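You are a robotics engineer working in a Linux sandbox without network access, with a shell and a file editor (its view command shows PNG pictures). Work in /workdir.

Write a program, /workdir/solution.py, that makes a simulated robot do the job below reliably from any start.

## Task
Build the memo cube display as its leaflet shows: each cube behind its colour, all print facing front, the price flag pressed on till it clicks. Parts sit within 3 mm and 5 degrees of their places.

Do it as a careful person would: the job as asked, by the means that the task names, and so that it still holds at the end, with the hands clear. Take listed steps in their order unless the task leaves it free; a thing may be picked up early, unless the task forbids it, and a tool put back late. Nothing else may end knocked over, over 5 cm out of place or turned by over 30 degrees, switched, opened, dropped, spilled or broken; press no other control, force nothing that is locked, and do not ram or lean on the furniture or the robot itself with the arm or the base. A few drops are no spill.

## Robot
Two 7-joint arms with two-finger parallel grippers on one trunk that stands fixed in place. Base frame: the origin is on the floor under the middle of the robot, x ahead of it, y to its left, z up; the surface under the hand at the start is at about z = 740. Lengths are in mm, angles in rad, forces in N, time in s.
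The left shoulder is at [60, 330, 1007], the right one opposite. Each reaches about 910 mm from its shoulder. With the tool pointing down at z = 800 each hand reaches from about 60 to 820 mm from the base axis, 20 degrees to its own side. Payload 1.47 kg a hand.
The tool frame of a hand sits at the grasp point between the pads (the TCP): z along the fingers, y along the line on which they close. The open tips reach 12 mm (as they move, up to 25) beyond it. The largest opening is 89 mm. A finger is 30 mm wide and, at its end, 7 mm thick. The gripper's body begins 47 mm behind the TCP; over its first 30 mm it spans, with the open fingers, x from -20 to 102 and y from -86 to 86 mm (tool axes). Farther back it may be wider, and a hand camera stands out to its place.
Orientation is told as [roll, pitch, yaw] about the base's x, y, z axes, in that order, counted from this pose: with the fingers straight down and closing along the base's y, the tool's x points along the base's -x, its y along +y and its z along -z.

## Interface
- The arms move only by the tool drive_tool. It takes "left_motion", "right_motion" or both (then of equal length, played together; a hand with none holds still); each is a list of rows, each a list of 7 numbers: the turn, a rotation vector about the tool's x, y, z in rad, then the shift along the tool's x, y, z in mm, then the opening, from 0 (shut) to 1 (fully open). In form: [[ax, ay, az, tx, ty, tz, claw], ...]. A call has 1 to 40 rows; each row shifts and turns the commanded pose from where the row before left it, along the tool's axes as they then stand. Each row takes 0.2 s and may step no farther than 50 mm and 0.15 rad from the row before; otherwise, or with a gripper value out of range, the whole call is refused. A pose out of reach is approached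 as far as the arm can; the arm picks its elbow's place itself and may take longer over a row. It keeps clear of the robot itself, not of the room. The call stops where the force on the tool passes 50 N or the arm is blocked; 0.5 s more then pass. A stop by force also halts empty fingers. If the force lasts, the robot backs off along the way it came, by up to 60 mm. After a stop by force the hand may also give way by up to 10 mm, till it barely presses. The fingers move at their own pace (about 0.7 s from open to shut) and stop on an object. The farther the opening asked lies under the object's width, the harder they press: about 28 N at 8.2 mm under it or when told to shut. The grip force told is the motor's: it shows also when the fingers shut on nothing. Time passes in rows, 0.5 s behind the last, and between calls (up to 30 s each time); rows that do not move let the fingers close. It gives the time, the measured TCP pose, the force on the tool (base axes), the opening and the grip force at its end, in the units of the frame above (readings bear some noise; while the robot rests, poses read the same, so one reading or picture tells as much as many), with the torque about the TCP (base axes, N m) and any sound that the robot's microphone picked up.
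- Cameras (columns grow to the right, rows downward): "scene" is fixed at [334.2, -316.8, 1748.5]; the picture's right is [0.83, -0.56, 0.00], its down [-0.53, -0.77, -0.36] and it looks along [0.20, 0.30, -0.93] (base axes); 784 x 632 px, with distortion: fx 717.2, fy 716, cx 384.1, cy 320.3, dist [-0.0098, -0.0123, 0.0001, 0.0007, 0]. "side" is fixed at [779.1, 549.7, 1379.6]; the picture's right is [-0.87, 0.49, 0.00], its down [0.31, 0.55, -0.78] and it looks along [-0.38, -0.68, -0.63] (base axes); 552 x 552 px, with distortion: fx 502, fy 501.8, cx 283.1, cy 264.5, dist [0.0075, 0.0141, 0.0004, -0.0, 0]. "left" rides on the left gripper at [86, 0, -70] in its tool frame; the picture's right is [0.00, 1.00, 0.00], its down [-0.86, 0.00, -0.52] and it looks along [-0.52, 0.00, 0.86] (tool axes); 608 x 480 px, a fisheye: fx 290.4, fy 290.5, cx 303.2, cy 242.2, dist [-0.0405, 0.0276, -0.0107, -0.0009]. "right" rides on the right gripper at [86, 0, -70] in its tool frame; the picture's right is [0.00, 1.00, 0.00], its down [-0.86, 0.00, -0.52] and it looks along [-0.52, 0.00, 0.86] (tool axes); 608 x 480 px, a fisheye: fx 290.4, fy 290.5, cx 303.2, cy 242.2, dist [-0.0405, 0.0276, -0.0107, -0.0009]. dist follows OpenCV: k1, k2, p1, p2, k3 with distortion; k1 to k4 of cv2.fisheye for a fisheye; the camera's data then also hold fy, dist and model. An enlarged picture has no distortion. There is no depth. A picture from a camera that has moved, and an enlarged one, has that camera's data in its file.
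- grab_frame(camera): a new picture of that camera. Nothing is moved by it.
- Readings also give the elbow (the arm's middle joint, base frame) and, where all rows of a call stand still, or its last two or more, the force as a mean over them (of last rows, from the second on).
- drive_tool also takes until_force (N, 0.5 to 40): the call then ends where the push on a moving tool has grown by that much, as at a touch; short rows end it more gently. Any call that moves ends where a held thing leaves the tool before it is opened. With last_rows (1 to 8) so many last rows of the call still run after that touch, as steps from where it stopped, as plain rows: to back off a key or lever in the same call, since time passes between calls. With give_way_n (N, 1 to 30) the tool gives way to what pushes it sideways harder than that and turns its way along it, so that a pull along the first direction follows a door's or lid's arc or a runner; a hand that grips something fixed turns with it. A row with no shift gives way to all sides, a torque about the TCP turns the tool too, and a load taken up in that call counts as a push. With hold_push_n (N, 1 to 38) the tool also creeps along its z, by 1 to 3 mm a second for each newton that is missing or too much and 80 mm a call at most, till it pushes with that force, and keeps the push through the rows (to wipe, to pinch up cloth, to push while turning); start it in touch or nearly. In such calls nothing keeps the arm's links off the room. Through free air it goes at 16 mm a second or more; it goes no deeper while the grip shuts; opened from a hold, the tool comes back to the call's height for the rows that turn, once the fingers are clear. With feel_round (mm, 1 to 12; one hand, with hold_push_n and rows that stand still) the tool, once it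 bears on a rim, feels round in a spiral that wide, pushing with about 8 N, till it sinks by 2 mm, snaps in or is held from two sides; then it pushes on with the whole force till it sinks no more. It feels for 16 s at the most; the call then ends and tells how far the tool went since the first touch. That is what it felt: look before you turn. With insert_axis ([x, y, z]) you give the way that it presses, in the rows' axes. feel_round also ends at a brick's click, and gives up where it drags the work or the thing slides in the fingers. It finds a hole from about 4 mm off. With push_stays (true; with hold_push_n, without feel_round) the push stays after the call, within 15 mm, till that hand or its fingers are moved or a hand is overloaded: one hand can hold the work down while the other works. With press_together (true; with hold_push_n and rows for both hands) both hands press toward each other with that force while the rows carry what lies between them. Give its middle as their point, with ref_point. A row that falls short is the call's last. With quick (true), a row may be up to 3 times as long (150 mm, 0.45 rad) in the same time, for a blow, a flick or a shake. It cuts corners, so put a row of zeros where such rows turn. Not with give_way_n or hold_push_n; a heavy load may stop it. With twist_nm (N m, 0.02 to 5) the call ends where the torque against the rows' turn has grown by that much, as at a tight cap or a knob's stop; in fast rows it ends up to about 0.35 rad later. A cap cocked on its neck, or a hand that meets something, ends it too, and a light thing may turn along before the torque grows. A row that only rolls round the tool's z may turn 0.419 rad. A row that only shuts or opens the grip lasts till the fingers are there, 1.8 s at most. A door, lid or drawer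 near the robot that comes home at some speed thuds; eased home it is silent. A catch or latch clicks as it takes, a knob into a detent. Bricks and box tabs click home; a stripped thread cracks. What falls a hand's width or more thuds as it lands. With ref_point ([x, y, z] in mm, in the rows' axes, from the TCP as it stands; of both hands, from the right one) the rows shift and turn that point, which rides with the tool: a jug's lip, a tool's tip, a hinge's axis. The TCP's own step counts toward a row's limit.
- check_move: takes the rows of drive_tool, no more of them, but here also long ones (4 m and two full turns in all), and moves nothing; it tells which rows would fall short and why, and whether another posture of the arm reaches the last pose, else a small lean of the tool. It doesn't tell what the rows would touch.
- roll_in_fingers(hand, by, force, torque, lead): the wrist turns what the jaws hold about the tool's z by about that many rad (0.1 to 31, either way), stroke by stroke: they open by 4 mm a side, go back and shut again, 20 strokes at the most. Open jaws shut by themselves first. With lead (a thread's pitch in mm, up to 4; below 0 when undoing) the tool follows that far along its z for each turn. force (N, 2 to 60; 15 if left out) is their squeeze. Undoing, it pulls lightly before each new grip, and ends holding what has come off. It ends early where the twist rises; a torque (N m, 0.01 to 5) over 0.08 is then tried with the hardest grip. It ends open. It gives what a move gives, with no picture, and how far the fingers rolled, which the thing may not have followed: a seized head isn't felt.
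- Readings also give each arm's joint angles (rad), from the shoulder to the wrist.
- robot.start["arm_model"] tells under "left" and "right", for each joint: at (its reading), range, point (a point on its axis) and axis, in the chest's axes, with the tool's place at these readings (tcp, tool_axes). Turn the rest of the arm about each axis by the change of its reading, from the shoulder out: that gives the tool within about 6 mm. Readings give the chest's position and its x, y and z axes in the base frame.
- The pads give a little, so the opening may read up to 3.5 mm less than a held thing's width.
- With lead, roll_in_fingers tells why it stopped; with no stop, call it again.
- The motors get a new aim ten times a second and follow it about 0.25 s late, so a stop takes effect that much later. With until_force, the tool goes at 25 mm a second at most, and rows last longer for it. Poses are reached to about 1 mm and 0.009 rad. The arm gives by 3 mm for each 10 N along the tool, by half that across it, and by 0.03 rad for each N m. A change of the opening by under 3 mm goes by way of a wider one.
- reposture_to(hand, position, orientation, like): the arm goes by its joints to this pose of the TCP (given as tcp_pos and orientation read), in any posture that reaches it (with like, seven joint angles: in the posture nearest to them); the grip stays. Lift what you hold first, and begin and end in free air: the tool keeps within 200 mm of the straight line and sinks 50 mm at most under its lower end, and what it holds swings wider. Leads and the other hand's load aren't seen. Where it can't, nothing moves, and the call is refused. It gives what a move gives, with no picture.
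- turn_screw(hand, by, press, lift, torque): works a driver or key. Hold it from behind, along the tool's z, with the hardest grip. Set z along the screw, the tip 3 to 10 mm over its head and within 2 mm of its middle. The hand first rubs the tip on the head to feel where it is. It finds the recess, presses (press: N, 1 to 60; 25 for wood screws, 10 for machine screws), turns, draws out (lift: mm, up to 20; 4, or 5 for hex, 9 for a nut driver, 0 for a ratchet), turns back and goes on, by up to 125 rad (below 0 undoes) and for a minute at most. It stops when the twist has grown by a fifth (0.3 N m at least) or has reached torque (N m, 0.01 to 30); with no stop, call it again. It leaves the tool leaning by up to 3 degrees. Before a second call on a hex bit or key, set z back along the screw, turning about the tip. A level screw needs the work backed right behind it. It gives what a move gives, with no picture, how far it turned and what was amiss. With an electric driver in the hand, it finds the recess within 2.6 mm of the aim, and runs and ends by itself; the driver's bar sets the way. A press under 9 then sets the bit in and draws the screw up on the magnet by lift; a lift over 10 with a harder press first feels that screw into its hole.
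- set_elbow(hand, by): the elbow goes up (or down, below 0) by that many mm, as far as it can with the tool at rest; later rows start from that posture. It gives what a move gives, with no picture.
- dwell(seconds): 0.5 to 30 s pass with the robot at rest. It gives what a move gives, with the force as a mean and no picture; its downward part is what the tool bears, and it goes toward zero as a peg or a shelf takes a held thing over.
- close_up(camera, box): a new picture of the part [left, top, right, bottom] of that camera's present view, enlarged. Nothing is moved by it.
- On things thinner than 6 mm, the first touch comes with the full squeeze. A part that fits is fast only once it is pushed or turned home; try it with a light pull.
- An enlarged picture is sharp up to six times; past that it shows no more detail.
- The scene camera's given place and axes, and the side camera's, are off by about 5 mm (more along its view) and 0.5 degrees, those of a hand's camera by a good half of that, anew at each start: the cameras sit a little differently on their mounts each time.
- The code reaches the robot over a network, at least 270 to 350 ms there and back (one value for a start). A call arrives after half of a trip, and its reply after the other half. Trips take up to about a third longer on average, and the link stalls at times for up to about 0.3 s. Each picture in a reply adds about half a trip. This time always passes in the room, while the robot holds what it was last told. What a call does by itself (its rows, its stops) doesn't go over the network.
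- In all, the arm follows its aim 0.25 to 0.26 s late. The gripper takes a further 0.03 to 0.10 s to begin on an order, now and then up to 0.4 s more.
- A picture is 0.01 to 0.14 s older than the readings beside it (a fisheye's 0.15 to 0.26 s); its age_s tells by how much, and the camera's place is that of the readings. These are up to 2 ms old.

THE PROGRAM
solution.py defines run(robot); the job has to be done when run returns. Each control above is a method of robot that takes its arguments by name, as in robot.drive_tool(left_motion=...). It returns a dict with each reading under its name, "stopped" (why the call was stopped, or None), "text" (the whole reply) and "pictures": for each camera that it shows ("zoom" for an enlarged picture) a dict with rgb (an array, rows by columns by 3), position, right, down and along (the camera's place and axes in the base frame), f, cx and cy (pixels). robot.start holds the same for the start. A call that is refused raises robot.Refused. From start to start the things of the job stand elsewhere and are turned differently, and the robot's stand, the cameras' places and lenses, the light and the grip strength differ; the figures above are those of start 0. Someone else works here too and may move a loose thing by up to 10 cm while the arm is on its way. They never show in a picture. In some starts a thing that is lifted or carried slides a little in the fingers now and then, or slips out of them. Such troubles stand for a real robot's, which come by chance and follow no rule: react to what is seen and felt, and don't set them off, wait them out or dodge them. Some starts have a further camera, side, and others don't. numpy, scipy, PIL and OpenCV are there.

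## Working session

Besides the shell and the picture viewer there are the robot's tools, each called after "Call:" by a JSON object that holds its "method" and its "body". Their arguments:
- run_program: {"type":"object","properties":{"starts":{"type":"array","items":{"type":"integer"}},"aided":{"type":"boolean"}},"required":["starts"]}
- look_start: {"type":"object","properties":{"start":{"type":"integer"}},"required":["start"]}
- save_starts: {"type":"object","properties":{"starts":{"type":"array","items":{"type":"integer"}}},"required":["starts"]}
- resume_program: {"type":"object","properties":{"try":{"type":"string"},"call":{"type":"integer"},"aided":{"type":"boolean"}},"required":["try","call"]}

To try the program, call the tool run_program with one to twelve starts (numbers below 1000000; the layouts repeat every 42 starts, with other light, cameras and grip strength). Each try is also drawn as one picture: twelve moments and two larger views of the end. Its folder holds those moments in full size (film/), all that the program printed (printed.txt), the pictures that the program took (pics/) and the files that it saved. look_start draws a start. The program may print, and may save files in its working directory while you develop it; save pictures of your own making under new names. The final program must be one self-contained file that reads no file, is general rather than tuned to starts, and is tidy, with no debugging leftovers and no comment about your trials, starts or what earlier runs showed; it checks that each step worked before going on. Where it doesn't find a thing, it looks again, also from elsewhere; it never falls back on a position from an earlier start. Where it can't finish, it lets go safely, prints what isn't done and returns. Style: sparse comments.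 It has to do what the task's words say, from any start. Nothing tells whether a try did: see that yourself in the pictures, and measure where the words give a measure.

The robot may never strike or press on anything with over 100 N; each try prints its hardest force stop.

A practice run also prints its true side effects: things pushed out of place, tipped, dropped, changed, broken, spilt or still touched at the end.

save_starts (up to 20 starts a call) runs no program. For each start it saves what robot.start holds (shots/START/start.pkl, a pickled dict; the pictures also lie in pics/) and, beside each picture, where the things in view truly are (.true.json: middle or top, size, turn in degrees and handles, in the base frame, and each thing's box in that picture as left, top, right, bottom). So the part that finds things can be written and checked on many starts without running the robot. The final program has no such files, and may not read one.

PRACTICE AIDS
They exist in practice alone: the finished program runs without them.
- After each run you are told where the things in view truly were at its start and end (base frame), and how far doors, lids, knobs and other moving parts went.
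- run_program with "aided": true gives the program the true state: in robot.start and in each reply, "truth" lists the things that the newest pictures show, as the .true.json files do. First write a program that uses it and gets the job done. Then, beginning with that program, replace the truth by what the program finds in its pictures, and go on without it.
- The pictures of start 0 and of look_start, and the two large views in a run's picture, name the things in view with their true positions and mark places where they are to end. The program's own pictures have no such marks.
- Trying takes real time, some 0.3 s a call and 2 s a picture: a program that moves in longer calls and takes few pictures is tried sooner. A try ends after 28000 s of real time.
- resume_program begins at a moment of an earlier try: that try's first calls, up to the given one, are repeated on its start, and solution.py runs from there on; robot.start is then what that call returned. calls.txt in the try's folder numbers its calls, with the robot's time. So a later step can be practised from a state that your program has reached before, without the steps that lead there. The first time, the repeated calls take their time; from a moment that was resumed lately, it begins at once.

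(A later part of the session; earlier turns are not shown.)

```bash
cd /workdir && cat src/20_view.py
```

```text
# ---------------------------------------------------------------- pictures

# Against the table's wood: log red/green, log blue/green, and the range of the log brightness.
TINTS = {'wood': [(0, 0, -0.5, 0.4), (0.07, -0.08, -0.8, 0.2), (-0.06, 0.08, 0, 0.4)],
         'white': [(-0.22, 0.3, 0.2, 1.2)],
         'grey': [(-0.22, 0.3, -0.3, 0)],
         'dark': [(-0.2, 0.27, -3, -0.5), (-0.1, 0.13, -3, -0.8)],
         'yellow': [(-0.16, -0.33, -0.4, 0.6), (-0.17, -0.12, 0.25, 0.8)],
         'blue': [(-0.55, 0.41, -0.2, 0.7)],
         'green': [(-0.39, 0.03, -0.3, 0.7)],
         'pink': [(0.22, 0.31, -0.3, 0.7), (0.02, 0.31, 0.4, 0.9)],
         'orange': [(0.45, -0.25, -0.9, 0.4), (0.3, -0.02, -0.6, 0.5), (0.5, -0.55, -0.9, 0.2)],
         'teal': [(-0.8, 0.26, -1.4, 0.1), (-0.5, 0.22, -1.2, -0.3)],
         'other': [(-0.6, 1.1, -1.5, 0.3), (1.0, 0.3, -1.5, 0.2), (0.6, 0.25, -1.5, -0.1), (-0.9, -0.3, -1.5, 0)]}
MOUNT_SLACK = (4, 4, 4, 0.8, 0.8, 0.8)


class Camera:
    """What a camera's pictures share: the lens, the correction of its place and how the wood looks."""

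    def __init__(self, name, picture):
        self.name, self.lens, self.mount = name, picture, np.eye(4)
        view = View(picture, self)
        table = grid(range(300, 760, 12), range(-460, 300, 12), [TABLE]).reshape(-1, 3)
        self.wood = np.median(np.log(sample(view.smooth(1), view.project(table[view.sees(table)])) + 4), axis=0)


class View:
    def __init__(self, picture, camera):
        self.camera = camera
        self.rgb = np.asarray(picture['rgb'])
        self.height, self.width = self.rgb.shape[:2]
        self.stated = np.eye(4)
        axes = np.column_stack([picture['right'], picture['down'], picture['along']])
        self.stated[:3, :3] = Rotation.from_matrix(axes).as_matrix()
        self.stated[:3, 3] = picture['position']
        self.focal = np.array([picture['f'], picture.get('fy', picture['f'])], float)
        self.centre = np.array([picture['cx'], picture['cy']], float)
        self.model, self.dist = picture.get('model'), np.array(picture.get('dist', ()), float)
        self.blockers = []
        self._smooth = {}

    @property
    def pose(self):
        return self.stated @ self.camera.mount

    @property
    def eye(self):
        return self.pose[:3, 3]

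    def pixels(self, local):
        side = np.maximum(norm(local[..., :2]), 1e-9)[..., None]
        if self.model == 'fisheye':
            angle = np.arctan2(side, local[..., 2:])
            flat = local[..., :2] / side * angle * np.polyval([*self.dist[::-1], 1], np.minimum(angle, 1.4) ** 2)
        else:
            flat = local[..., :2] / np.maximum(local[..., 2:], 1e-3)
            if self.model:
                r2 = np.minimum((flat ** 2).sum(-1, keepdims=True), 1.5)
                flat = flat * (1 + self.dist[0] * r2 + self.dist[1] * r2 ** 2)
        return flat * self.focal + self.centre

    def project(self, points):
        return self.pixels(apply(inv(self.pose), points))

    def rays(self, pixels):
        flat = (np.asarray(pixels, float) - self.centre) / self.focal
        size = np.maximum(norm(flat), 1e-9)[..., None]
        ideal = size.copy()
        if self.model:
            terms = [*self.dist[::-1], 1] if self.model == 'fisheye' else [self.dist[1], self.dist[0], 1]
            for _ in range(5):
                ideal = size / np.polyval(terms, np.minimum(ideal, 1.4) ** 2)
        angle = ideal if self.model == 'fisheye' else np.arctan(ideal)
        return np.concatenate([flat / size * np.sin(angle), np.cos(angle)], -1) @ self.pose[:3, :3].T

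    def on_level(self, pixels, z):
        rays = self.rays(pixels)
        return self.eye + rays * ((z - self.eye[2]) / np.minimum(rays[..., 2], -1e-3))[..., None]

    def inside(self, pixels, margin=3):
        ok = ((pixels >= margin) & (pixels < np.array([self.width, self.height]) - 1 - margin)).all(-1)
        if self.model == 'fisheye':
            ok &= norm((pixels - self.centre) / self.focal) < 1.0
        return ok

    def scale(self, point):
        """Pixels to the millimetre at that point."""
        across = self.pose[:3, 0]
        return norm(self.project(point + across) - self.project(point))

    def smooth(self, sigma):
        sigma = round(2 * sigma) / 2
        if sigma not in self._smooth:
            self._smooth[sigma] = cv2.GaussianBlur(self.rgb.astype(np.float32), (0, 0), sigma)
        return self._smooth[sigma]

    def tints(self):
        d = np.log(self.smooth(1) + 4) - self.camera.wood
        red, blue, light = d[..., 0] - d[..., 1], d[..., 2] - d[..., 1], d.mean(-1)
        return np.argmin([np.min([(red - r) ** 2 + (blue - b) ** 2 + 0.3 * (light - light.clip(low, high)) ** 2
                                  for r, b, low, high in kinds], axis=0) for kinds in TINTS.values()], axis=0)

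    def mask(self, colours):
        return np.isin(self.tints, [list(TINTS).index(c) for c in colours]).astype(np.float32)

    def shows(self, colours, points):
        """How far each point lies on one of these colours, 0 to 1."""
        return sample(self.mask(colours), self.project(points))

    def sees(self, points, others=(), margin=-0.05):
        """Which points lie in the picture and are hidden neither by a hand nor by the other things."""
        ok, sight = self.inside(self.project(points)), unit(points - self.eye)
        for shape, T, grow in self.blockers + [(s, T, margin) for s, T in others]:
            toward = apply(T, shape.middle) - self.eye
            near = ok & (norm(np.cross(sight, toward)) < shape.radius + 2 * grow)
            if near.any():
                ok[near] = ~shape.hides(apply(inv(T), points[near]), apply(inv(T), self.eye), grow)
        return ok


def sample(image, pixels):
    flat = np.asarray(pixels, np.float32).reshape(-1, 2)
    rows = len(flat) // 1024 + 1
    grid = np.zeros((rows * 1024, 2), np.float32)
    grid[:len(flat)] = flat
    out = cv2.remap(image, grid.reshape(rows, 1024, 2), None, cv2.INTER_LINEAR, borderMode=cv2.BORDER_REPLICATE)
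    return out.reshape(rows * 1024, *image.shape[2:])[:len(flat)].reshape(*np.shape(pixels)[:-1], *image.shape[2:])


class Outline:
    """The edges of a posed shape that one view shows."""

    def __init__(self, view, shape, T, others=()):
        self.view = view
        sight = unit(apply(inv(T), view.eye) - shape.points)
        a, b = (shape.normal_a * sight).sum(1), (shape.normal_b * sight).sum(1)
        rim = a * b <= 0
        ok = (rim | shape.sharp) & (np.maximum(a, b) > 0.02) & (np.abs((shape.tangents * sight).sum(1)) < 0.97)
        ok[ok] = view.sees(apply(T, shape.points[ok]), [(shape, T), *others])
        self.points, self.rim, self.count = shape.points[ok], rim[ok], int(ok.sum())
        world = apply(T, self.points)
        self.pixels = view.project(world)
        self.along = unit(view.project(world + 0.1 * shape.tangents[ok] @ T[:3, :3].T) - self.pixels)
        self.across = self.along[:, ::-1] * [1, -1]
        outward = view.project(world + 0.1 * (shape.normal_a + shape.normal_b)[ok] @ T[:3, :3].T) - self.pixels
        self.across *= np.where((outward * self.across).sum(1) < 0, -1, 1)[:, None]
        self.scale = view.scale(apply(T, shape.middle))

    def strength(self, offsets, sigma):
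        """How strong an edge the picture has at these offsets across each sample."""
        at = self.pixels[:, None] + offsets[:, None] * self.across[:, None]
        image, step = self.view.smooth(sigma), 0.8 * sigma * self.across[:, None]
        slope = sum(sample(image, at + step + t * self.along[:, None]) - sample(image, at - step + t * self.along[:, None])
                    for t in (-2, 0, 2))
        level = sample(self.view.smooth(5), self.pixels).mean(-1) + 20
        return np.sqrt((slope ** 2).mean(-1)) / (3 * level[:, None])

    def border(self, offsets):
        """How plainly the shape's own colour ends at these offsets across each sample of its silhouette."""
        def tint(offsets):
            d = np.log(sample(self.view.smooth(1), self.pixels[:, None] + offsets[:, None] * self.across[:, None]) + 4)
            return np.stack([d[..., 0] - d[..., 1], d[..., 2] - d[..., 1], 0.3 * d.mean(-1)], -1)

        own = np.median(tint(np.linspace(-30, -14, 5) * self.scale).reshape(-1, 3), axis=0)
        inner, outer = (np.exp(-(norm(tint(offsets + mm * self.scale) - own) / 0.2) ** 2) for mm in (-1.7, 1.7))
        return np.maximum(inner - outer, 0) * self.rim[:, None]

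    def match(self, reach):
        """For each sample, the offset (px) to the likeliest edge within reach (mm), and its weight."""
        reach = max(reach * self.scale, 2.0)
        offsets = np.arange(-np.ceil(reach) - 1, np.ceil(reach) + 1.1, 0.5)
        g = self.strength(offsets, 1.0)
        left, mid, right = g[:, :-2], g[:, 1:-1], g[:, 2:]
        merit = np.where((mid >= left) & (mid > right) & (mid > 0.025),
                         mid / (mid + 0.15) * np.exp(-(offsets[1:-1] / reach) ** 2), 0)
        rows, best = np.arange(self.count), merit.argmax(1)
        l, m, r = left[rows, best], mid[rows, best], right[rows, best]
        found = offsets[1:-1][best] + 0.25 * (l - r) / np.minimum(l - 2 * m + r, -1e-6)
        valid = merit[rows, best] > 0
        return np.where(valid, found, 0), valid * m / (m + 0.08)


def nudge(values):
    """A small motion: three shifts in mm, three turns in hundredths of a radian."""
    return pose(values[:3], np.asarray(values[3:]) / 100)


def slopes(outline, place, count):
    """How the samples move across their edges (px) with each number that `place` takes."""
    at = [outline.view.pixels(apply(place(step), outline.points)) for step in np.eye(count + 1, count) * 0.01]
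    return np.array([((p - at[-1]) * outline.across).sum(1) / 0.01 for p in at[:-1]]).T


def search(shape, T, views, span, others=(), frame=None, by_colour=False):
    """The pose within +-span (a nudge in `frame`, at most three of it free) that best meets the pictures' edges."""
    frame = T if frame is None else frame
    held = inv(frame) @ T
    outlines = [o for o in (Outline(v, shape, T, others) for v in views) if o.count > 10]
    if not outlines:
        return T
    lever = norm(apply(held, shape.corners)).max() / 100
    fine = max(0.7, 1 / max(o.scale for o in outlines), max(span[:3]) / 14)
    steps = [np.linspace(-s, s, 2 * min(14, int(np.ceil(s * (lever if i > 2 else 1) / fine))) + 1)
             for i, s in enumerate(span)]
    tries = grid(*steps).reshape(-1, 6).astype(np.float32)
    score = np.zeros(len(tries))
    for o in outlines:
        some = slice(None, None, 1 + o.count // 350)
        J = slopes(o, lambda x: inv(o.view.pose) @ frame @ nudge(x) @ held, 6)[some].astype(np.float32)
        moves = np.rint(J @ tries.T).astype(int)
        most = min(np.abs(moves).max(), 300)
        offsets = np.arange(-most, most + 1.0)
        g = o.strength(offsets, float(np.clip(0.45 * fine * o.scale, 1, 3)))[some]
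        g = g / (g + 0.2)
        if by_colour:
            g = 0.5 * g + o.border(offsets)[some]
        score += np.take_along_axis(g, np.clip(moves + most, 0, 2 * most), 1).sum(0) * some.step
    score *= 1 - 0.03 * ((tries / np.maximum(span, 1e-6)) ** 2).sum(1)
    return frame @ nudge(tries[score.argmax()]) @ held


def fit(shape, T, views, slack, others=(), frame=None, reach=2.0, cameras=()):
    """Fits the shape's edges; slack is the spread allowed to each number of a nudge in `frame`.

    The mounts of the named cameras are fitted along. Returns the pose and the share of its edges that were found.
    """
    frame = T if frame is None else frame
    held = inv(frame) @ T
    before = [c.mount for c in cameras]
    stiffness = np.diag(1 / np.maximum([*slack, *MOUNT_SLACK * len(cameras)], 1e-3) ** 2)
    x, support = np.zeros(len(stiffness)), 0.0

    def mount(camera, x):
        if camera not in cameras:
            return camera.mount
        i = cameras.index(camera)
        return before[i] @ nudge(x[6 + 6 * i:12 + 6 * i])

    for now in np.geomspace(reach, 1.75 * shape.play, 5 if reach <= 2 else 9):
        rows = []
        for view in views:
            o = Outline(view, shape, T, others)
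            if o.count > 5:
                J = slopes(o, lambda d: inv(view.stated @ mount(view.camera, x + d)) @ frame @ nudge((x + d)[:6]) @ held,
                           len(x))
                rows.append(np.column_stack([J, *o.match(now), np.full((o.count, 2), (o.scale, min(1, 100 / o.count)))]))
        if not rows:
            return T, 0.0
        rows = np.vstack(rows)
        J, (offset, weight, scale, share) = rows[:, :-4], rows[:, -4:].T
        step = np.zeros(len(x))
        for _ in range(5):
            w = share * weight / (1 + ((offset - J @ step) / np.maximum(0.45 * now * scale, 0.8)) ** 2) ** 2
            step = np.linalg.solve((J.T * w) @ J + stiffness, (J.T * w) @ offset - stiffness @ x)
        x += step
        T = frame @ nudge(x[:6]) @ held
        for camera in cameras:
            camera.mount = mount(camera, x)
        support = np.mean((weight > 0.3) & (np.abs(offset - J @ step) < np.maximum(shape.play * scale, 0.8)))
    return T, support


def remount(shape, poses, views):
    """Sets the mount of the camera that took these views so that the poses found in them are one; gives that pose."""
    seen = [view.project(apply(T, shape.corners)) for view, T in zip(views, poses)]

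    def misses(x):
        views[0].camera.mount, corners = nudge(x[6:]), apply(poses[0] @ nudge(x[:6]), shape.corners)
        pixels = np.ravel([view.project(corners) for view in views]) - np.ravel(seen)
        return np.append(pixels / 10, x[6:] / MOUNT_SLACK)

    x = least_squares(misses, np.zeros(12), loss='soft_l1', f_scale=0.2).x
    views[0].camera.mount = nudge(x[6:])
    return poses[0] @ nudge(x[:6])
```

View /workdir/out/a.png

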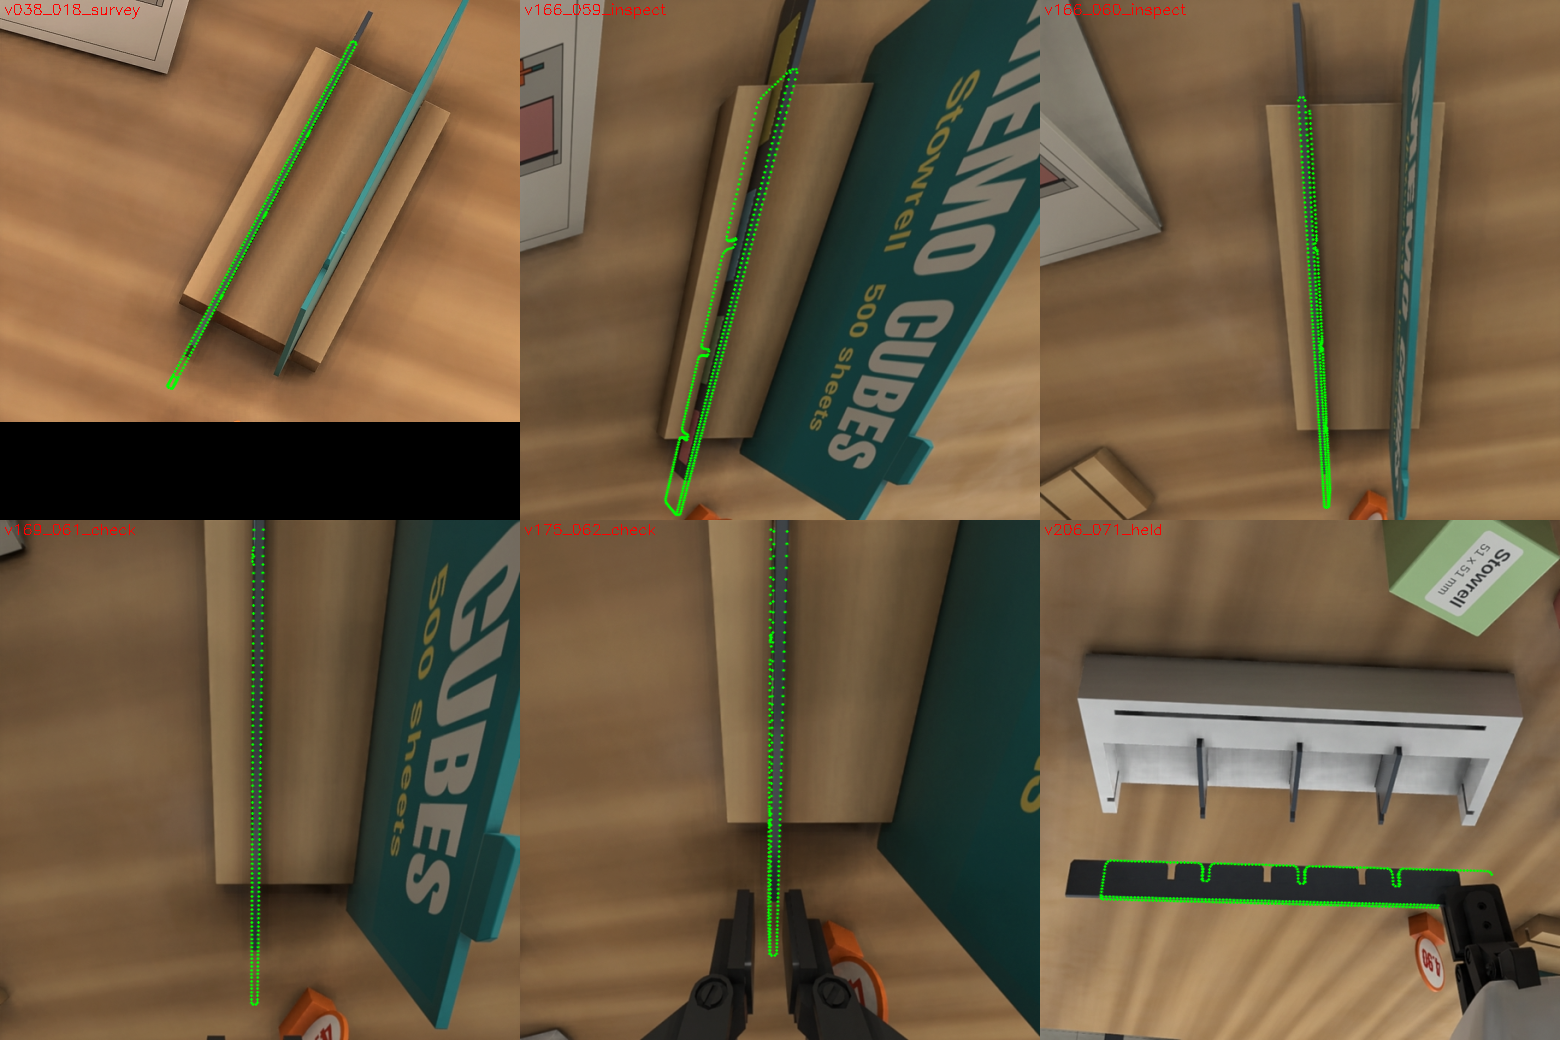

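```bash
cd /workdir && cat src/50_ways.py
```

```text
# ---------------------------------------------------------------- ways to hold and to fit the parts

PARTS = (*CUBES.values(), HEADER, FLAG, FENCE, DIVIDER)
SEATS = {FENCE: shift(0, FENCE_Y, FLOOR), HEADER: shift(0, HEADER_Y, FLOOR),
         FLAG: shift(TAB_X, HEADER_Y, FLOOR + HEADER_TOP)}
STANDING = (10, 10, 1, 0.5, 0.5, 10)
LEANING = (10, 10, 1, 4, 0.5, 10)
SWEEP = list(grid((420, 660), (-400, -170, 60, 290), [TABLE]).reshape(-1, 3))
# Where the watching hand's camera may stand: the slope of its sight, its distance and the tool's lean.
POSTS = ((0.45, 620, 0.5), (0.45, 620, 0.15), (0.55, 480, 0.45), (0.55, 480, 0.0), (0.65, 400, 0.35), (0.65, 400, 0.0))

# A part goes in through gates, its leading end first. A gate gives how far the part keeps off the wall at that end,
# the heights of both ends over the seat (before it, after it, and under which it is passed), the force that ends
# a try, and two ways to try beside.
Gate = collections.namedtuple('Gate', 'inward before after passed force ways')
ALONG, ACROSS, LEAD, TRAIL = np.array([(1, 0, 0), (0, 1, 1), (0, 1, 0.1), (0, 0, 1)])
GATES = {DIVIDER: [Gate(1.5, (29, 29), (21, 21), (24.5, 24.5), 3, (ACROSS, ALONG)),
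                   Gate(0, (21, 21), (5, 5), (7.5, 7.5), 5, (ALONG, ACROSS)),
                   Gate(-0.3, (5, 5), (-4, -4), (2.2, 2.2), 4, (-ALONG, TRAIL))],
         FENCE: [Gate(0, (26, 36), (19, 29), (22, 34), 2, (LEAD, ALONG)),
                 Gate(0, (17, 27), (14, 18), (22, 22), 5, (TRAIL, ALONG))],
         HEADER: [Gate(2, (26, 32), (19, 25), (22, 29), 2.5, (ACROSS, ALONG)),
                  Gate(0, (19, 26), (12, 19), (17, 22), 2.5, (TRAIL, ALONG)),
                  Gate(0, (16, 16), (-6, -6), (2.2, 2.2), 8, (ACROSS, ALONG))],
         FLAG: [Gate(0, (13, 13), (2, 2), (6.5, 6.5), 3, (ACROSS, ALONG))],
         **{cube: [Gate(0, (32, 32), (26, 26), (28, 28), 4, (ALONG, TRAIL)),
                   Gate(0, (26, 26), (18, 18), (21, 21), 4, (ACROSS, ALONG)),
                   Gate(0, (18, 18), (-7, -7), (2.2, 2.2), 8, (ALONG, ACROSS))] for cube in CUBES.values()}}
PECKS = [(0, 0), (0.8, 0), (-0.8, 0), (0, 0.8), (0, -0.8), (1.6, 0), (-1.6, 0), (0.8, 1), (-0.8, -1), (-0.8, 1), (0.8, -1)]


def is_cube(shape):
    return shape in CUBES.values()


def rest_of(shape):
    return shift(z=TABLE + 6 * (shape in HOLDERS))


def stands(shape, T):
    return T[2, 2] > 0.99 and abs(T[2, 3] - rest_of(shape)[2, 3]) < 4


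def holder(shape, T):
    return [(HOLDERS[shape], level(T))] if shape in HOLDERS and stands(shape, T) else []


def resting(shape, T, spot):
    """The pose in which a part lies on the table at the spot, with the side up that is uppermost in T."""
    top = max([*T[:3, :3].T, *-T[:3, :3].T], key=lambda axis: axis[2])
    T = turn(*unit(np.cross(top, UP)) * np.arccos(min(top[2], 1))) @ T
    return shift(*(spot - apply(T, shape.middle))[:2], TABLE - apply(T, shape.corners)[:, 2].min()) @ T


# A way to hold a part: the tool's pose in its frame, the width between the pads and the side that the hand comes from.
Grip = collections.namedtuple('Grip', 'cost hold width side')


def top_grips(shape):
    def grip(cost, x, z, yaw, lean=0.0):
        return Grip(cost, tool_at((x, 0, z), yaw, lean) @ shift(z=-fingertip(shape.thickness)), shape.thickness, UP)

    if is_cube(shape):
        return [grip(20 * abs(lean) + (z - 28) / 4, 0, z + 12 * abs(lean), yaw, lean)
                for yaw in (0, PI / 2, PI, -PI / 2) for lean in (0, -0.15, 0.15, -0.3, 0.3) for z in (28, 34, 39)]
    if shape is FENCE:
        ends = [grip(5 - 2 * end + 10 * lean + abs(x - 99) / 4, end * x * np.cos(yaw), 13, yaw, -end * lean)
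                for yaw in (0, PI) for end in (1, -1) for x in (99, 104, 109) for lean in (0.1, 0.2, 0.3, 0.4, 0.5)]
        return ends + [grip(0, x, 14, yaw) for x in BAYS[1:3] for yaw in (0, PI)]
    depth, aside = {DIVIDER: (14, 12), HEADER: (84, -30), FLAG: (20, 0)}[shape]
    return [grip(20 * abs(lean) + 10 * bool(x), x, depth + 16 * abs(lean), yaw, lean)
            for x in {0, aside} for yaw in (0, PI) for lean in (0, -0.15, 0.15, -0.3, 0.3, -0.45, 0.45)]


def side_grips(shape):
    """The grips for a part that lies on its side; a plate is taken by its edges."""
    def grip(cost, x, z, width, depth, yaw, roll=0.0):
        hold = tool_at((x, 0, z), yaw, PI / 2) @ turn(z=roll) @ shift(z=depth - fingertip(width))
        return Grip(cost, hold, width, -hold[:3, 2])

    faces, ends = (PI / 2, -PI / 2), (0, PI)
    if is_cube(shape):
        return [grip(-depth / 4, 0, 21, shape.thickness, depth, yaw) for yaw in faces + ends for depth in (0, -10)]
    if shape is FLAG:
        return [grip(0, 0, -1, 32, 6, yaw) for yaw in faces] + [grip(0, 0, -1, 18, 0, yaw) for yaw in ends]
    if shape is HEADER:
        return [grip(0, TAB_X, HEADER_TOP + 17.5, 20, 1.5, yaw) for yaw in faces]
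    if shape is FENCE:
        return [grip(abs(x) / 10, x, 12, 24, 1.5, yaw, roll) for x in (*BAYS, -110, 110) for yaw in faces for roll in faces]
    return ([grip(0, 0, 12, 70, 1.5, yaw) for yaw in faces]
            + [grip(5, -24, 16.5, 33, 1.5, yaw, roll) for yaw in faces for roll in faces])


def by_edges(shape, grip):
    return grip.side is not UP and shape in HOLDERS


def measure(shape, guess, views, others, span=6.0):
    """The pose of a part that stands near the guess, and the share of its edges that were found."""
    fits, spans = [], [(span, span, 0, 0, 0, min(100 * span / shape.radius, 15))]
    if shape in HOLDERS:
        spans += [(max(shape.radius / 4, 14), 2, 0, 8, 0, 0), (0, 4, 0, 5, 0, 4)]
    for yaw in (0, PI) if shape in (DIVIDER, HEADER) else (0,):
        T = pose((*guess[:2, 3], 0), (0, 0, yaw_of(guess) + yaw)) @ rest_of(shape)
        for play in spans:
            T = search(shape, T, views, play, others + holder(shape, T))
        fits.append(fit(shape, T, views, LEANING if shape in HOLDERS else STANDING, others + holder(shape, T)))
    return best_fit(fits)


def measure_fallen(shape, T, views, others):
    """The pose of a part that lies any way near T, and the share of its edges that were found."""
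    centre = shape.skin.mean(0)

    def refine(T, reach):
        return fit(shape, T, views, (5, 5, 5, 10, 10, 10), others, T @ shift(*centre), reach)

    T = refine(T, 4.0)[0]
    if shape is FLAG:
        flips = [refine(T @ about((0, 0, 9), turn(quarters * PI / 2)), 3.0) for quarters in range(4)]
    else:
        flips = [refine(T @ about(centre, turn(*PI * axis)), 3.0) for axis in np.eye(4, 3)]
    dbg('flips', [round(support, 2) for _, support in flips])
    T, support = best_fit(flips)
    if is_cube(shape):
        T = label_side(shape, T, views, others)
    return T if shape in (DIVIDER, HEADER) else facing(shape, T, views, others), support
```

```bash
cd /workdir && grep -h "inspect fence" runs/02[0-8]_*/log.txt | grep err | sed 's/.*err //' | python3 -c "
import sys,re,numpy as np
e=[np.hypot(*eval(l[:l.index(']')+1])[:2]) for l in sys.stdin]
print(len(e),np.round(sorted(e),1))"; grep -h "survey scene fence" runs/02[0-8]_*/log.txt | grep err | sed 's/.*err //' | python3 -c "
import sys,re,numpy as np
e=[np.hypot(*eval(l[:l.index(']')+1])[:2]) for l in sys.stdin]
print(len(e),np.round(sorted(e),1))"; cat dev/dv.py; grep -n "def zoom" -A22 src/40_rig.py; grep -n "FENCE\b\|HOLDERS" src/10_geom.py; du -sh runs; df -h . | tail -1; nproc
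```

```text
80 [0.000e+00 1.000e-01 1.000e-01 1.000e-01 1.000e-01 1.000e-01 1.000e-01
 1.000e-01 2.000e-01 2.000e-01 2.000e-01 2.000e-01 2.000e-01 2.000e-01
 2.000e-01 3.000e-01 3.000e-01 3.000e-01 3.000e-01 3.000e-01 3.000e-01
 3.000e-01 3.000e-01 3.000e-01 3.000e-01 4.000e-01 4.000e-01 4.000e-01
 4.000e-01 4.000e-01 4.000e-01 4.000e-01 4.000e-01 4.000e-01 4.000e-01
 4.000e-01 5.000e-01 5.000e-01 5.000e-01 5.000e-01 5.000e-01 5.000e-01
 6.000e-01 6.000e-01 6.000e-01 6.000e-01 6.000e-01 6.000e-01 6.000e-01
 6.000e-01 6.000e-01 6.000e-01 6.000e-01 7.000e-01 7.000e-01 7.000e-01
 7.000e-01 7.000e-01 8.000e-01 8.000e-01 8.000e-01 8.000e-01 8.000e-01
 9.000e-01 9.000e-01 9.000e-01 9.000e-01 1.000e+00 1.100e+00 1.100e+00
 1.100e+00 1.100e+00 1.200e+00 1.200e+00 1.200e+00 1.300e+00 8.200e+00
 1.910e+01 2.900e+01 1.583e+02]
116 [0.000e+00 0.000e+00 1.000e-01 1.000e-01 1.000e-01 2.000e-01 2.000e-01
 2.000e-01 2.000e-01 3.000e-01 3.000e-01 3.000e-01 3.000e-01 4.000e-01
 4.000e-01 4.000e-01 4.000e-01 4.000e-01 4.000e-01 4.000e-01 4.000e-01
 4.000e-01 4.000e-01 4.000e-01 5.000e-01 5.000e-01 5.000e-01 5.000e-01
 5.000e-01 5.000e-01 5.000e-01 5.000e-01 6.000e-01 6.000e-01 6.000e-01
 6.000e-01 6.000e-01 6.000e-01 6.000e-01 6.000e-01 6.000e-01 7.000e-01
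 7.000e-01 7.000e-01 7.000e-01 7.000e-01 8.000e-01 9.000e-01 9.000e-01
 9.000e-01 9.000e-01 1.000e+00 1.000e+00 1.100e+00 1.100e+00 1.100e+00
 1.100e+00 1.100e+00 1.100e+00 1.200e+00 1.200e+00 1.200e+00 1.200e+00
 1.300e+00 1.300e+00 1.500e+00 1.500e+00 1.600e+00 1.600e+00 2.000e+00
 2.100e+00 6.400e+00 9.400e+00 1.030e+01 1.060e+01 1.100e+01 1.380e+01
 1.450e+01 1.660e+01 1.750e+01 2.110e+01 3.790e+01 4.230e+01 4.310e+01
 5.370e+01 5.490e+01 6.430e+01 7.090e+01 7.930e+01 1.659e+02 1.690e+02
 2.215e+02 2.623e+02 2.754e+02 2.773e+02 3.286e+02 5.935e+02 5.940e+02
 6.118e+02 6.127e+02 6.133e+02 6.227e+02 6.741e+02 6.747e+02 7.651e+02
 7.758e+02 7.940e+02 8.089e+02 8.090e+02 8.238e+02 8.240e+02 8.938e+02
 8.938e+02 9.129e+02 9.131e+02 9.476e+02]
import pickle,sys,json,glob,time
from sol import *
from truth import truth
np.set_printoptions(precision=2,suppress=True,linewidth=170)
def cams(s):
    d=pickle.load(open(f'/workdir/shots/{s}/start.pkl','rb'))
    return {k:Camera(k,p) for k,p in d['pictures'].items()}
def tp(s,name):
    return [pose((*t['centre'][:2], t['foot_top_z'][0]), (0, 0, np.radians(t['yaw']))) for t in truth(s) if t['name']==name]
def lv(f,cam): return View(pickle.load(open(f,'rb'))['pic'],cam)
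def draw(view,things,gain=1.3,sc=1):
    im=np.clip(view.rgb[:,:,::-1]*gain,0,255).astype(np.uint8)
    im=cv2.resize(im,None,fx=sc,fy=sc,interpolation=cv2.INTER_CUBIC if sc>1 else cv2.INTER_AREA)
    for s,T in things:
        o=Outline(view,s,T,[t for t in things if t[1] is not T])
        for p in o.pixels: cv2.circle(im,tuple(np.round(((p+.5)*sc-.5)*8).astype(int)),6,(0,255,0),-1,cv2.LINE_AA,3)
    return im
def tile(ims,cols,out='out/a.png'):
    H=max(i.shape[0] for i in ims);W=max(i.shape[1] for i in ims)
    ims=[np.pad(i,((0,H-i.shape[0]),(0,W-i.shape[1]),(0,0))) for i in ims]
    while len(ims)%cols: ims.append(np.zeros_like(ims[0]))
    cv2.imwrite(out,np.vstack([np.hstack(ims[i:i+cols]) for i in range(0,len(ims),cols)]))
def ld(f,C=None):
    d=pickle.load(open(f,'rb')); v=View.__new__(View)
    v.__dict__.update({k:d[k] for k in('rgb','stated','focal','centre','model','dist')})
    if C is None:
        v.camera=Camera.__new__(Camera); v.camera.__dict__.update(name=d['camera'],mount=d['mount'],wood=d['wood'])
    else: v.camera=C[d['camera']]
    v.height,v.width=v.rgb.shape[:2]; v._smooth={}
    v.blockers=[((fingers_shape if n=='fingers' else hand_shape)(w),T,g) for n,w,T,g in d['blockers']]
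    return v
82:    def zoom(self, camera, points, margin=12.0):
83-        """An enlarged picture that holds these points, as far as the camera shows them."""
84-        blank = self.preview(camera)
85-        size, reach = np.array([blank.width, blank.height]), 0.78 * blank.focal[0] if camera in self.arms else np.inf
86-        pixels = np.clip(np.clip(blank.project(points), size / 2 - reach, size / 2 + reach), 0, size)
87-        half = np.ptp(pixels, axis=0) / 2 + margin * blank.scale(np.mean(points, axis=0))
88-        half = np.minimum(np.maximum(half, max(half.max() * 0.6, size[0] / 12)), size / 2)
89-        middle = np.clip((pixels.min(0) + pixels.max(0)) / 2, half, size - half)
90-        part = [int(v) for v in (*(middle - half), *(middle + half))]
91-        return self.view(self.call('close_up', camera=camera, box=part)['pictures']['zoom'], camera)
92-
93-
94-class Arm:
95-    """One arm; the biases make its readings, its camera's and those of the other arm agree."""
96-
97-    def __init__(self, rig, side):
98-        self.rig, self.side, self.bias, self.camera_bias = rig, side, np.zeros(3), np.zeros(3)
99-        self.sign = 1 if side == 'left' else -1
100-        self.shoulder = np.array(rig.readings['chest position']) + rig.readings['arm_model'][side]['point'][0]
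101-        self.camera = inv(self.pose) @ View(rig.cameras[side].lens, None).stated
102-        self.camera[:3, 3] = CAMERA_AT
103-        self.aim, self.opening, self.load, self.held, self.span = self.pose, OPEN, None, None, 0.0
104-        self.home = tool_at((300, self.sign * 520, 1080), self.sign * 1.2)
207:BASE, DIVIDER, FENCE, HEADER, FLAG = make_base(), make_divider(), make_fence(), make_header(), make_flag()
211:HOLDERS = {shape: Shape('holder', [box(-half, half, side * 2, side * 19, -6, top) for side in (-1, 1)], step=6.0)
212:           for shape, half, top in ((DIVIDER, 27.5, 10), (FENCE, 85, 12), (HEADER, 85, 12))}
218:         FENCE: grid(range(-108, 109, 2), [-1.6], [15, 17, 19]),
22G	runs
/dev/vda        252G   24G   58G  29% /
2
```

```bash
cd /workdir && sed -n 95,225p src/10_geom.py; cat dev/ed.py
```

```text
    return np.array([(p[0], side * (p[2] if len(p) > 2 else half), p[1])
                     for p in outline for side in (-1, 1)], float)


class Shape:
    """A union of convex pieces, with sample points on its edges and faces; the real edges may be off by `play`."""

    def __init__(self, name, pieces, colours=(), step=2.0, play=0.4):
        self.name, self.pieces, self.colours, self.play = name, pieces, colours, play
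        self.thickness = np.ptp(pieces[-1][:, 1])
        self.corners = np.vstack(pieces)
        self.low, self.high = self.corners.min(0), self.corners.max(0)
        self.middle, self.radius = (self.low + self.high) / 2, norm(self.high - self.low) / 2
        hulls = [ConvexHull(p) for p in pieces]
        planes = [np.unique(h.equations.round(6), axis=0) for h in hulls]
        self.planes = np.vstack(planes)
        self.first = np.cumsum([0] + [len(p) for p in planes[:-1]])
        edges = np.vstack([self._edge_samples(h, step) for h in hulls])
        edges = edges[(self.depths(edges[:, :3]) < 0.1).sum(1) == 1]
        self.points, self.tangents, self.normal_a, self.normal_b = np.split(edges, 4, axis=1)
        self.sharp = (self.normal_a * self.normal_b).sum(1) < 0.6
        faces = np.vstack([self._face_samples(h, 2.5 * step) for h in hulls])
        faces = faces[self.depths(faces[:, :3] + 0.2 * faces[:, 3:]).min(1) > 0]
        self.skin, self.skin_normals = faces[:, :3], faces[:, 3:]

    @staticmethod
    def _edge_samples(hull, step):
        rows = []
        for i, corners in enumerate(hull.simplices):
            for k, j in enumerate(hull.neighbors[i]):
                a, b = hull.equations[i, :3], hull.equations[j, :3]
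                if j > i and a @ b < 0.999:
                    p, q = hull.points[np.delete(corners, k)]
                    n = max(1, round(norm(q - p) / step))
                    rows += [[*(p + (q - p) * (m + 0.5) / n), *unit(q - p), *a, *b] for m in range(n)]
        return np.array(rows)

    @staticmethod
    def _face_samples(hull, step):
        rows, rng = [], np.random.default_rng(0)
        for corners, plane in zip(hull.points[hull.simplices], hull.equations):
            area = norm(np.cross(corners[1] - corners[0], corners[2] - corners[0])) / 2
            for weights in rng.dirichlet((1, 1, 1), int(area / step ** 2 + rng.random())):
                rows.append([*(weights @ corners), *plane[:3]])
        return np.array(rows).reshape(-1, 6)

    def depths(self, points):
        """How far each point lies outside each piece (negative inside)."""
        return np.maximum.reduceat(points @ self.planes[:, :3].T + self.planes[:, 3], self.first, axis=1)

    def hides(self, points, eye, grow=-0.05):
        """Which points this shape hides from the eye; both in the shape's frame."""
        normals = self.planes[:, :3].astype(np.float32)
        start = points.astype(np.float32) @ normals.T + np.float32(self.planes[:, 3] - grow)
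        change = np.float32(normals @ eye + self.planes[:, 3] - grow) - start
        at = -start / np.where(np.abs(change) < 1e-6, 1e-6, change)
        enter = np.maximum.reduceat(np.where(change < -1e-6, at, 0), self.first, axis=1)
        leave = np.minimum.reduceat(np.where(change < -1e-6, 1, at), self.first, axis=1)
        return (np.maximum(enter, 0) < np.minimum(leave, 1)).any(1)


# Each part's frame: origin under its middle, x to the right and y to the back as seen from its front.
TABLE = 740.0
PITCH, FLOOR, RIM, SLOT_FLOOR = 55.55, 11.0, 35.0, 8.0
FENCE_Y, BACK_Y, HEADER_Y, SLOT_Y = -37.5, 16.6, 42.45, (-46.8, 24.0)
TAB_X, HEADER_TOP = 65.0, 115.0


def make_base():
    end, wall, front, back, foot = 118.5, 109.85, -52.0, 52.5, 3.0
    pieces = [box(-end, end, front, back, foot, SLOT_FLOOR), box(-wall, wall, front, SLOT_Y[0], SLOT_FLOOR, FLOOR),
              box(-wall, wall, SLOT_Y[1], HEADER_Y - 2, SLOT_FLOOR, RIM),
              box(-wall, wall, HEADER_Y + 2, back, SLOT_FLOOR, RIM)]
    sides = [-wall, -PITCH - 2, -PITCH + 2, -2, 2, PITCH - 2, PITCH + 2, wall]
    for x0, x1 in zip(sides[::2], sides[1::2]):
        pieces += [box(x0, x1, SLOT_Y[0], BACK_Y, SLOT_FLOOR, FLOOR), box(x0, x1, BACK_Y, SLOT_Y[1], SLOT_FLOOR, RIM)]
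    for side in (-1, 1):
        pieces += [box(side * wall, side * end, front, FENCE_Y - 2, SLOT_FLOOR, RIM),
                   box(side * wall, side * end, FENCE_Y + 2, back, SLOT_FLOOR, RIM),
                   box(side * 114.2, side * end, FENCE_Y - 2, FENCE_Y + 2, SLOT_FLOOR, RIM),
                   box(side * 100.5, side * wall, HEADER_Y - 2, HEADER_Y + 2, SLOT_FLOOR, RIM)]
    return Shape('base', pieces, ('white', 'grey'), 3.0)


def make_divider():
    """Its x runs from the back end to the notched front end."""
    return Shape('divider', [
        slab([(-33.7, 0, 0.6), (33.7, 0, 0.6), (35, 2), (35, 15), (-35, 15), (-35, 2)]),
        slab([(-35, 15), (24.5, 15), (24.5, 29), (22.5, 33), (-35, 33)]),
        slab([(28.5, 15), (35, 15), (35, 33), (30.5, 33), (28.5, 29)])], ('dark', 'grey'), 1.5)


def make_fence():
    sides = [-113.5, -PITCH - 2, -PITCH + 2, -2, 2, PITCH - 2, PITCH + 2, 113.5]
    pieces = [box(-113.5, 113.5, -1.5, 1.5, 12, 24)]
    for x0, x1 in zip(sides[::2], sides[1::2]):
        pieces.append(slab([(x0 + 1.6, 0), (x1 - 1.6, 0), (x1, 3), (x1, 12), (x0, 12), (x0, 3)]))
    return Shape('fence', pieces, ('dark', 'grey'))


def make_header():
    tab = slab([(-10, 0), (10, 0), (10, 7), (8.2, 10, 0.6), (-8.2, 10, 0.6), (-10, 7)]) + (TAB_X, 0, HEADER_TOP)
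    board = slab([(-98.5, 0, 0.6), (98.5, 0, 0.6), (100, 2), (100, HEADER_TOP), (-100, HEADER_TOP), (-100, 2)])
    return Shape('header', [board, tab], ('teal',), 2.5)


def make_flag():
    angles = np.linspace(-1.16, PI + 1.16, 24)
    return Shape('flag', [box(-16, 16, -9, 9, 0, 18),
                          slab([(24 * np.cos(a), 40 + 24 * np.sin(a)) for a in angles], 1.2)], ('orange',), 1.5)


BASE, DIVIDER, FENCE, HEADER, FLAG = make_base(), make_divider(), make_fence(), make_header(), make_flag()
COLOURS = ('yellow', 'blue', 'green', 'pink')
CUBES = {c: Shape(c + ' cube', [box(-25.3, 25.3, -25.3, 25.3, 0.2, 49.8)], (c,)) for c in COLOURS}
# The piece of its holder that hides a plate's foot, in the plate's frame.
HOLDERS = {shape: Shape('holder', [box(-half, half, side * 2, side * 19, -6, top) for side in (-1, 1)], step=6.0)
           for shape, half, top in ((DIVIDER, 27.5, 10), (FENCE, 85, 12), (HEADER, 85, 12))}
BAYS = (-83.45, -27.8, 27.8, 83.45)
SIGN = Shape('sign', HEADER.pieces + [piece + (TAB_X, 0, HEADER_TOP) for piece in FLAG.pieces])

# Where a part shows which way it faces: the notch, the patches, the lettering.
MARKS = {DIVIDER: grid(np.arange(21, 32, 0.4), [-1.6, 1.6], range(22, 27)),
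         FENCE: grid(range(-108, 109, 2), [-1.6], [15, 17, 19]),
         HEADER: grid(range(-70, 71, 2), [-1.6], range(82, 104, 3)),
         FLAG: grid(np.arange(-15, 15, 0.7), [-1.6], range(34, 47))}
MARKS = {shape: points.reshape(-1, 3) for shape, points in MARKS.items()}


def fingertip(width):
    """How far the tips reach beyond the TCP at this opening."""
def edit(path, *pairs):
    p='/workdir/src/'+path; s=open(p).read()
    for a,b in zip(pairs[::2],pairs[1::2]):
        assert s.count(a)==1, (s.count(a), a)
        s=s.replace(a,b)
    open(p,'w').write(s)
def swap(path, first, last, new):
    """replaces from `first` up to (not including) `last`"""
    p='/workdir/src/'+path; s=open(p).read()
    assert s.count(first)==1, (s.count(first), first)
    i=s.index(first); j=s.index(last,i+1) if last else len(s)
    open(p,'w').write(s[:i]+new+s[j:])
```

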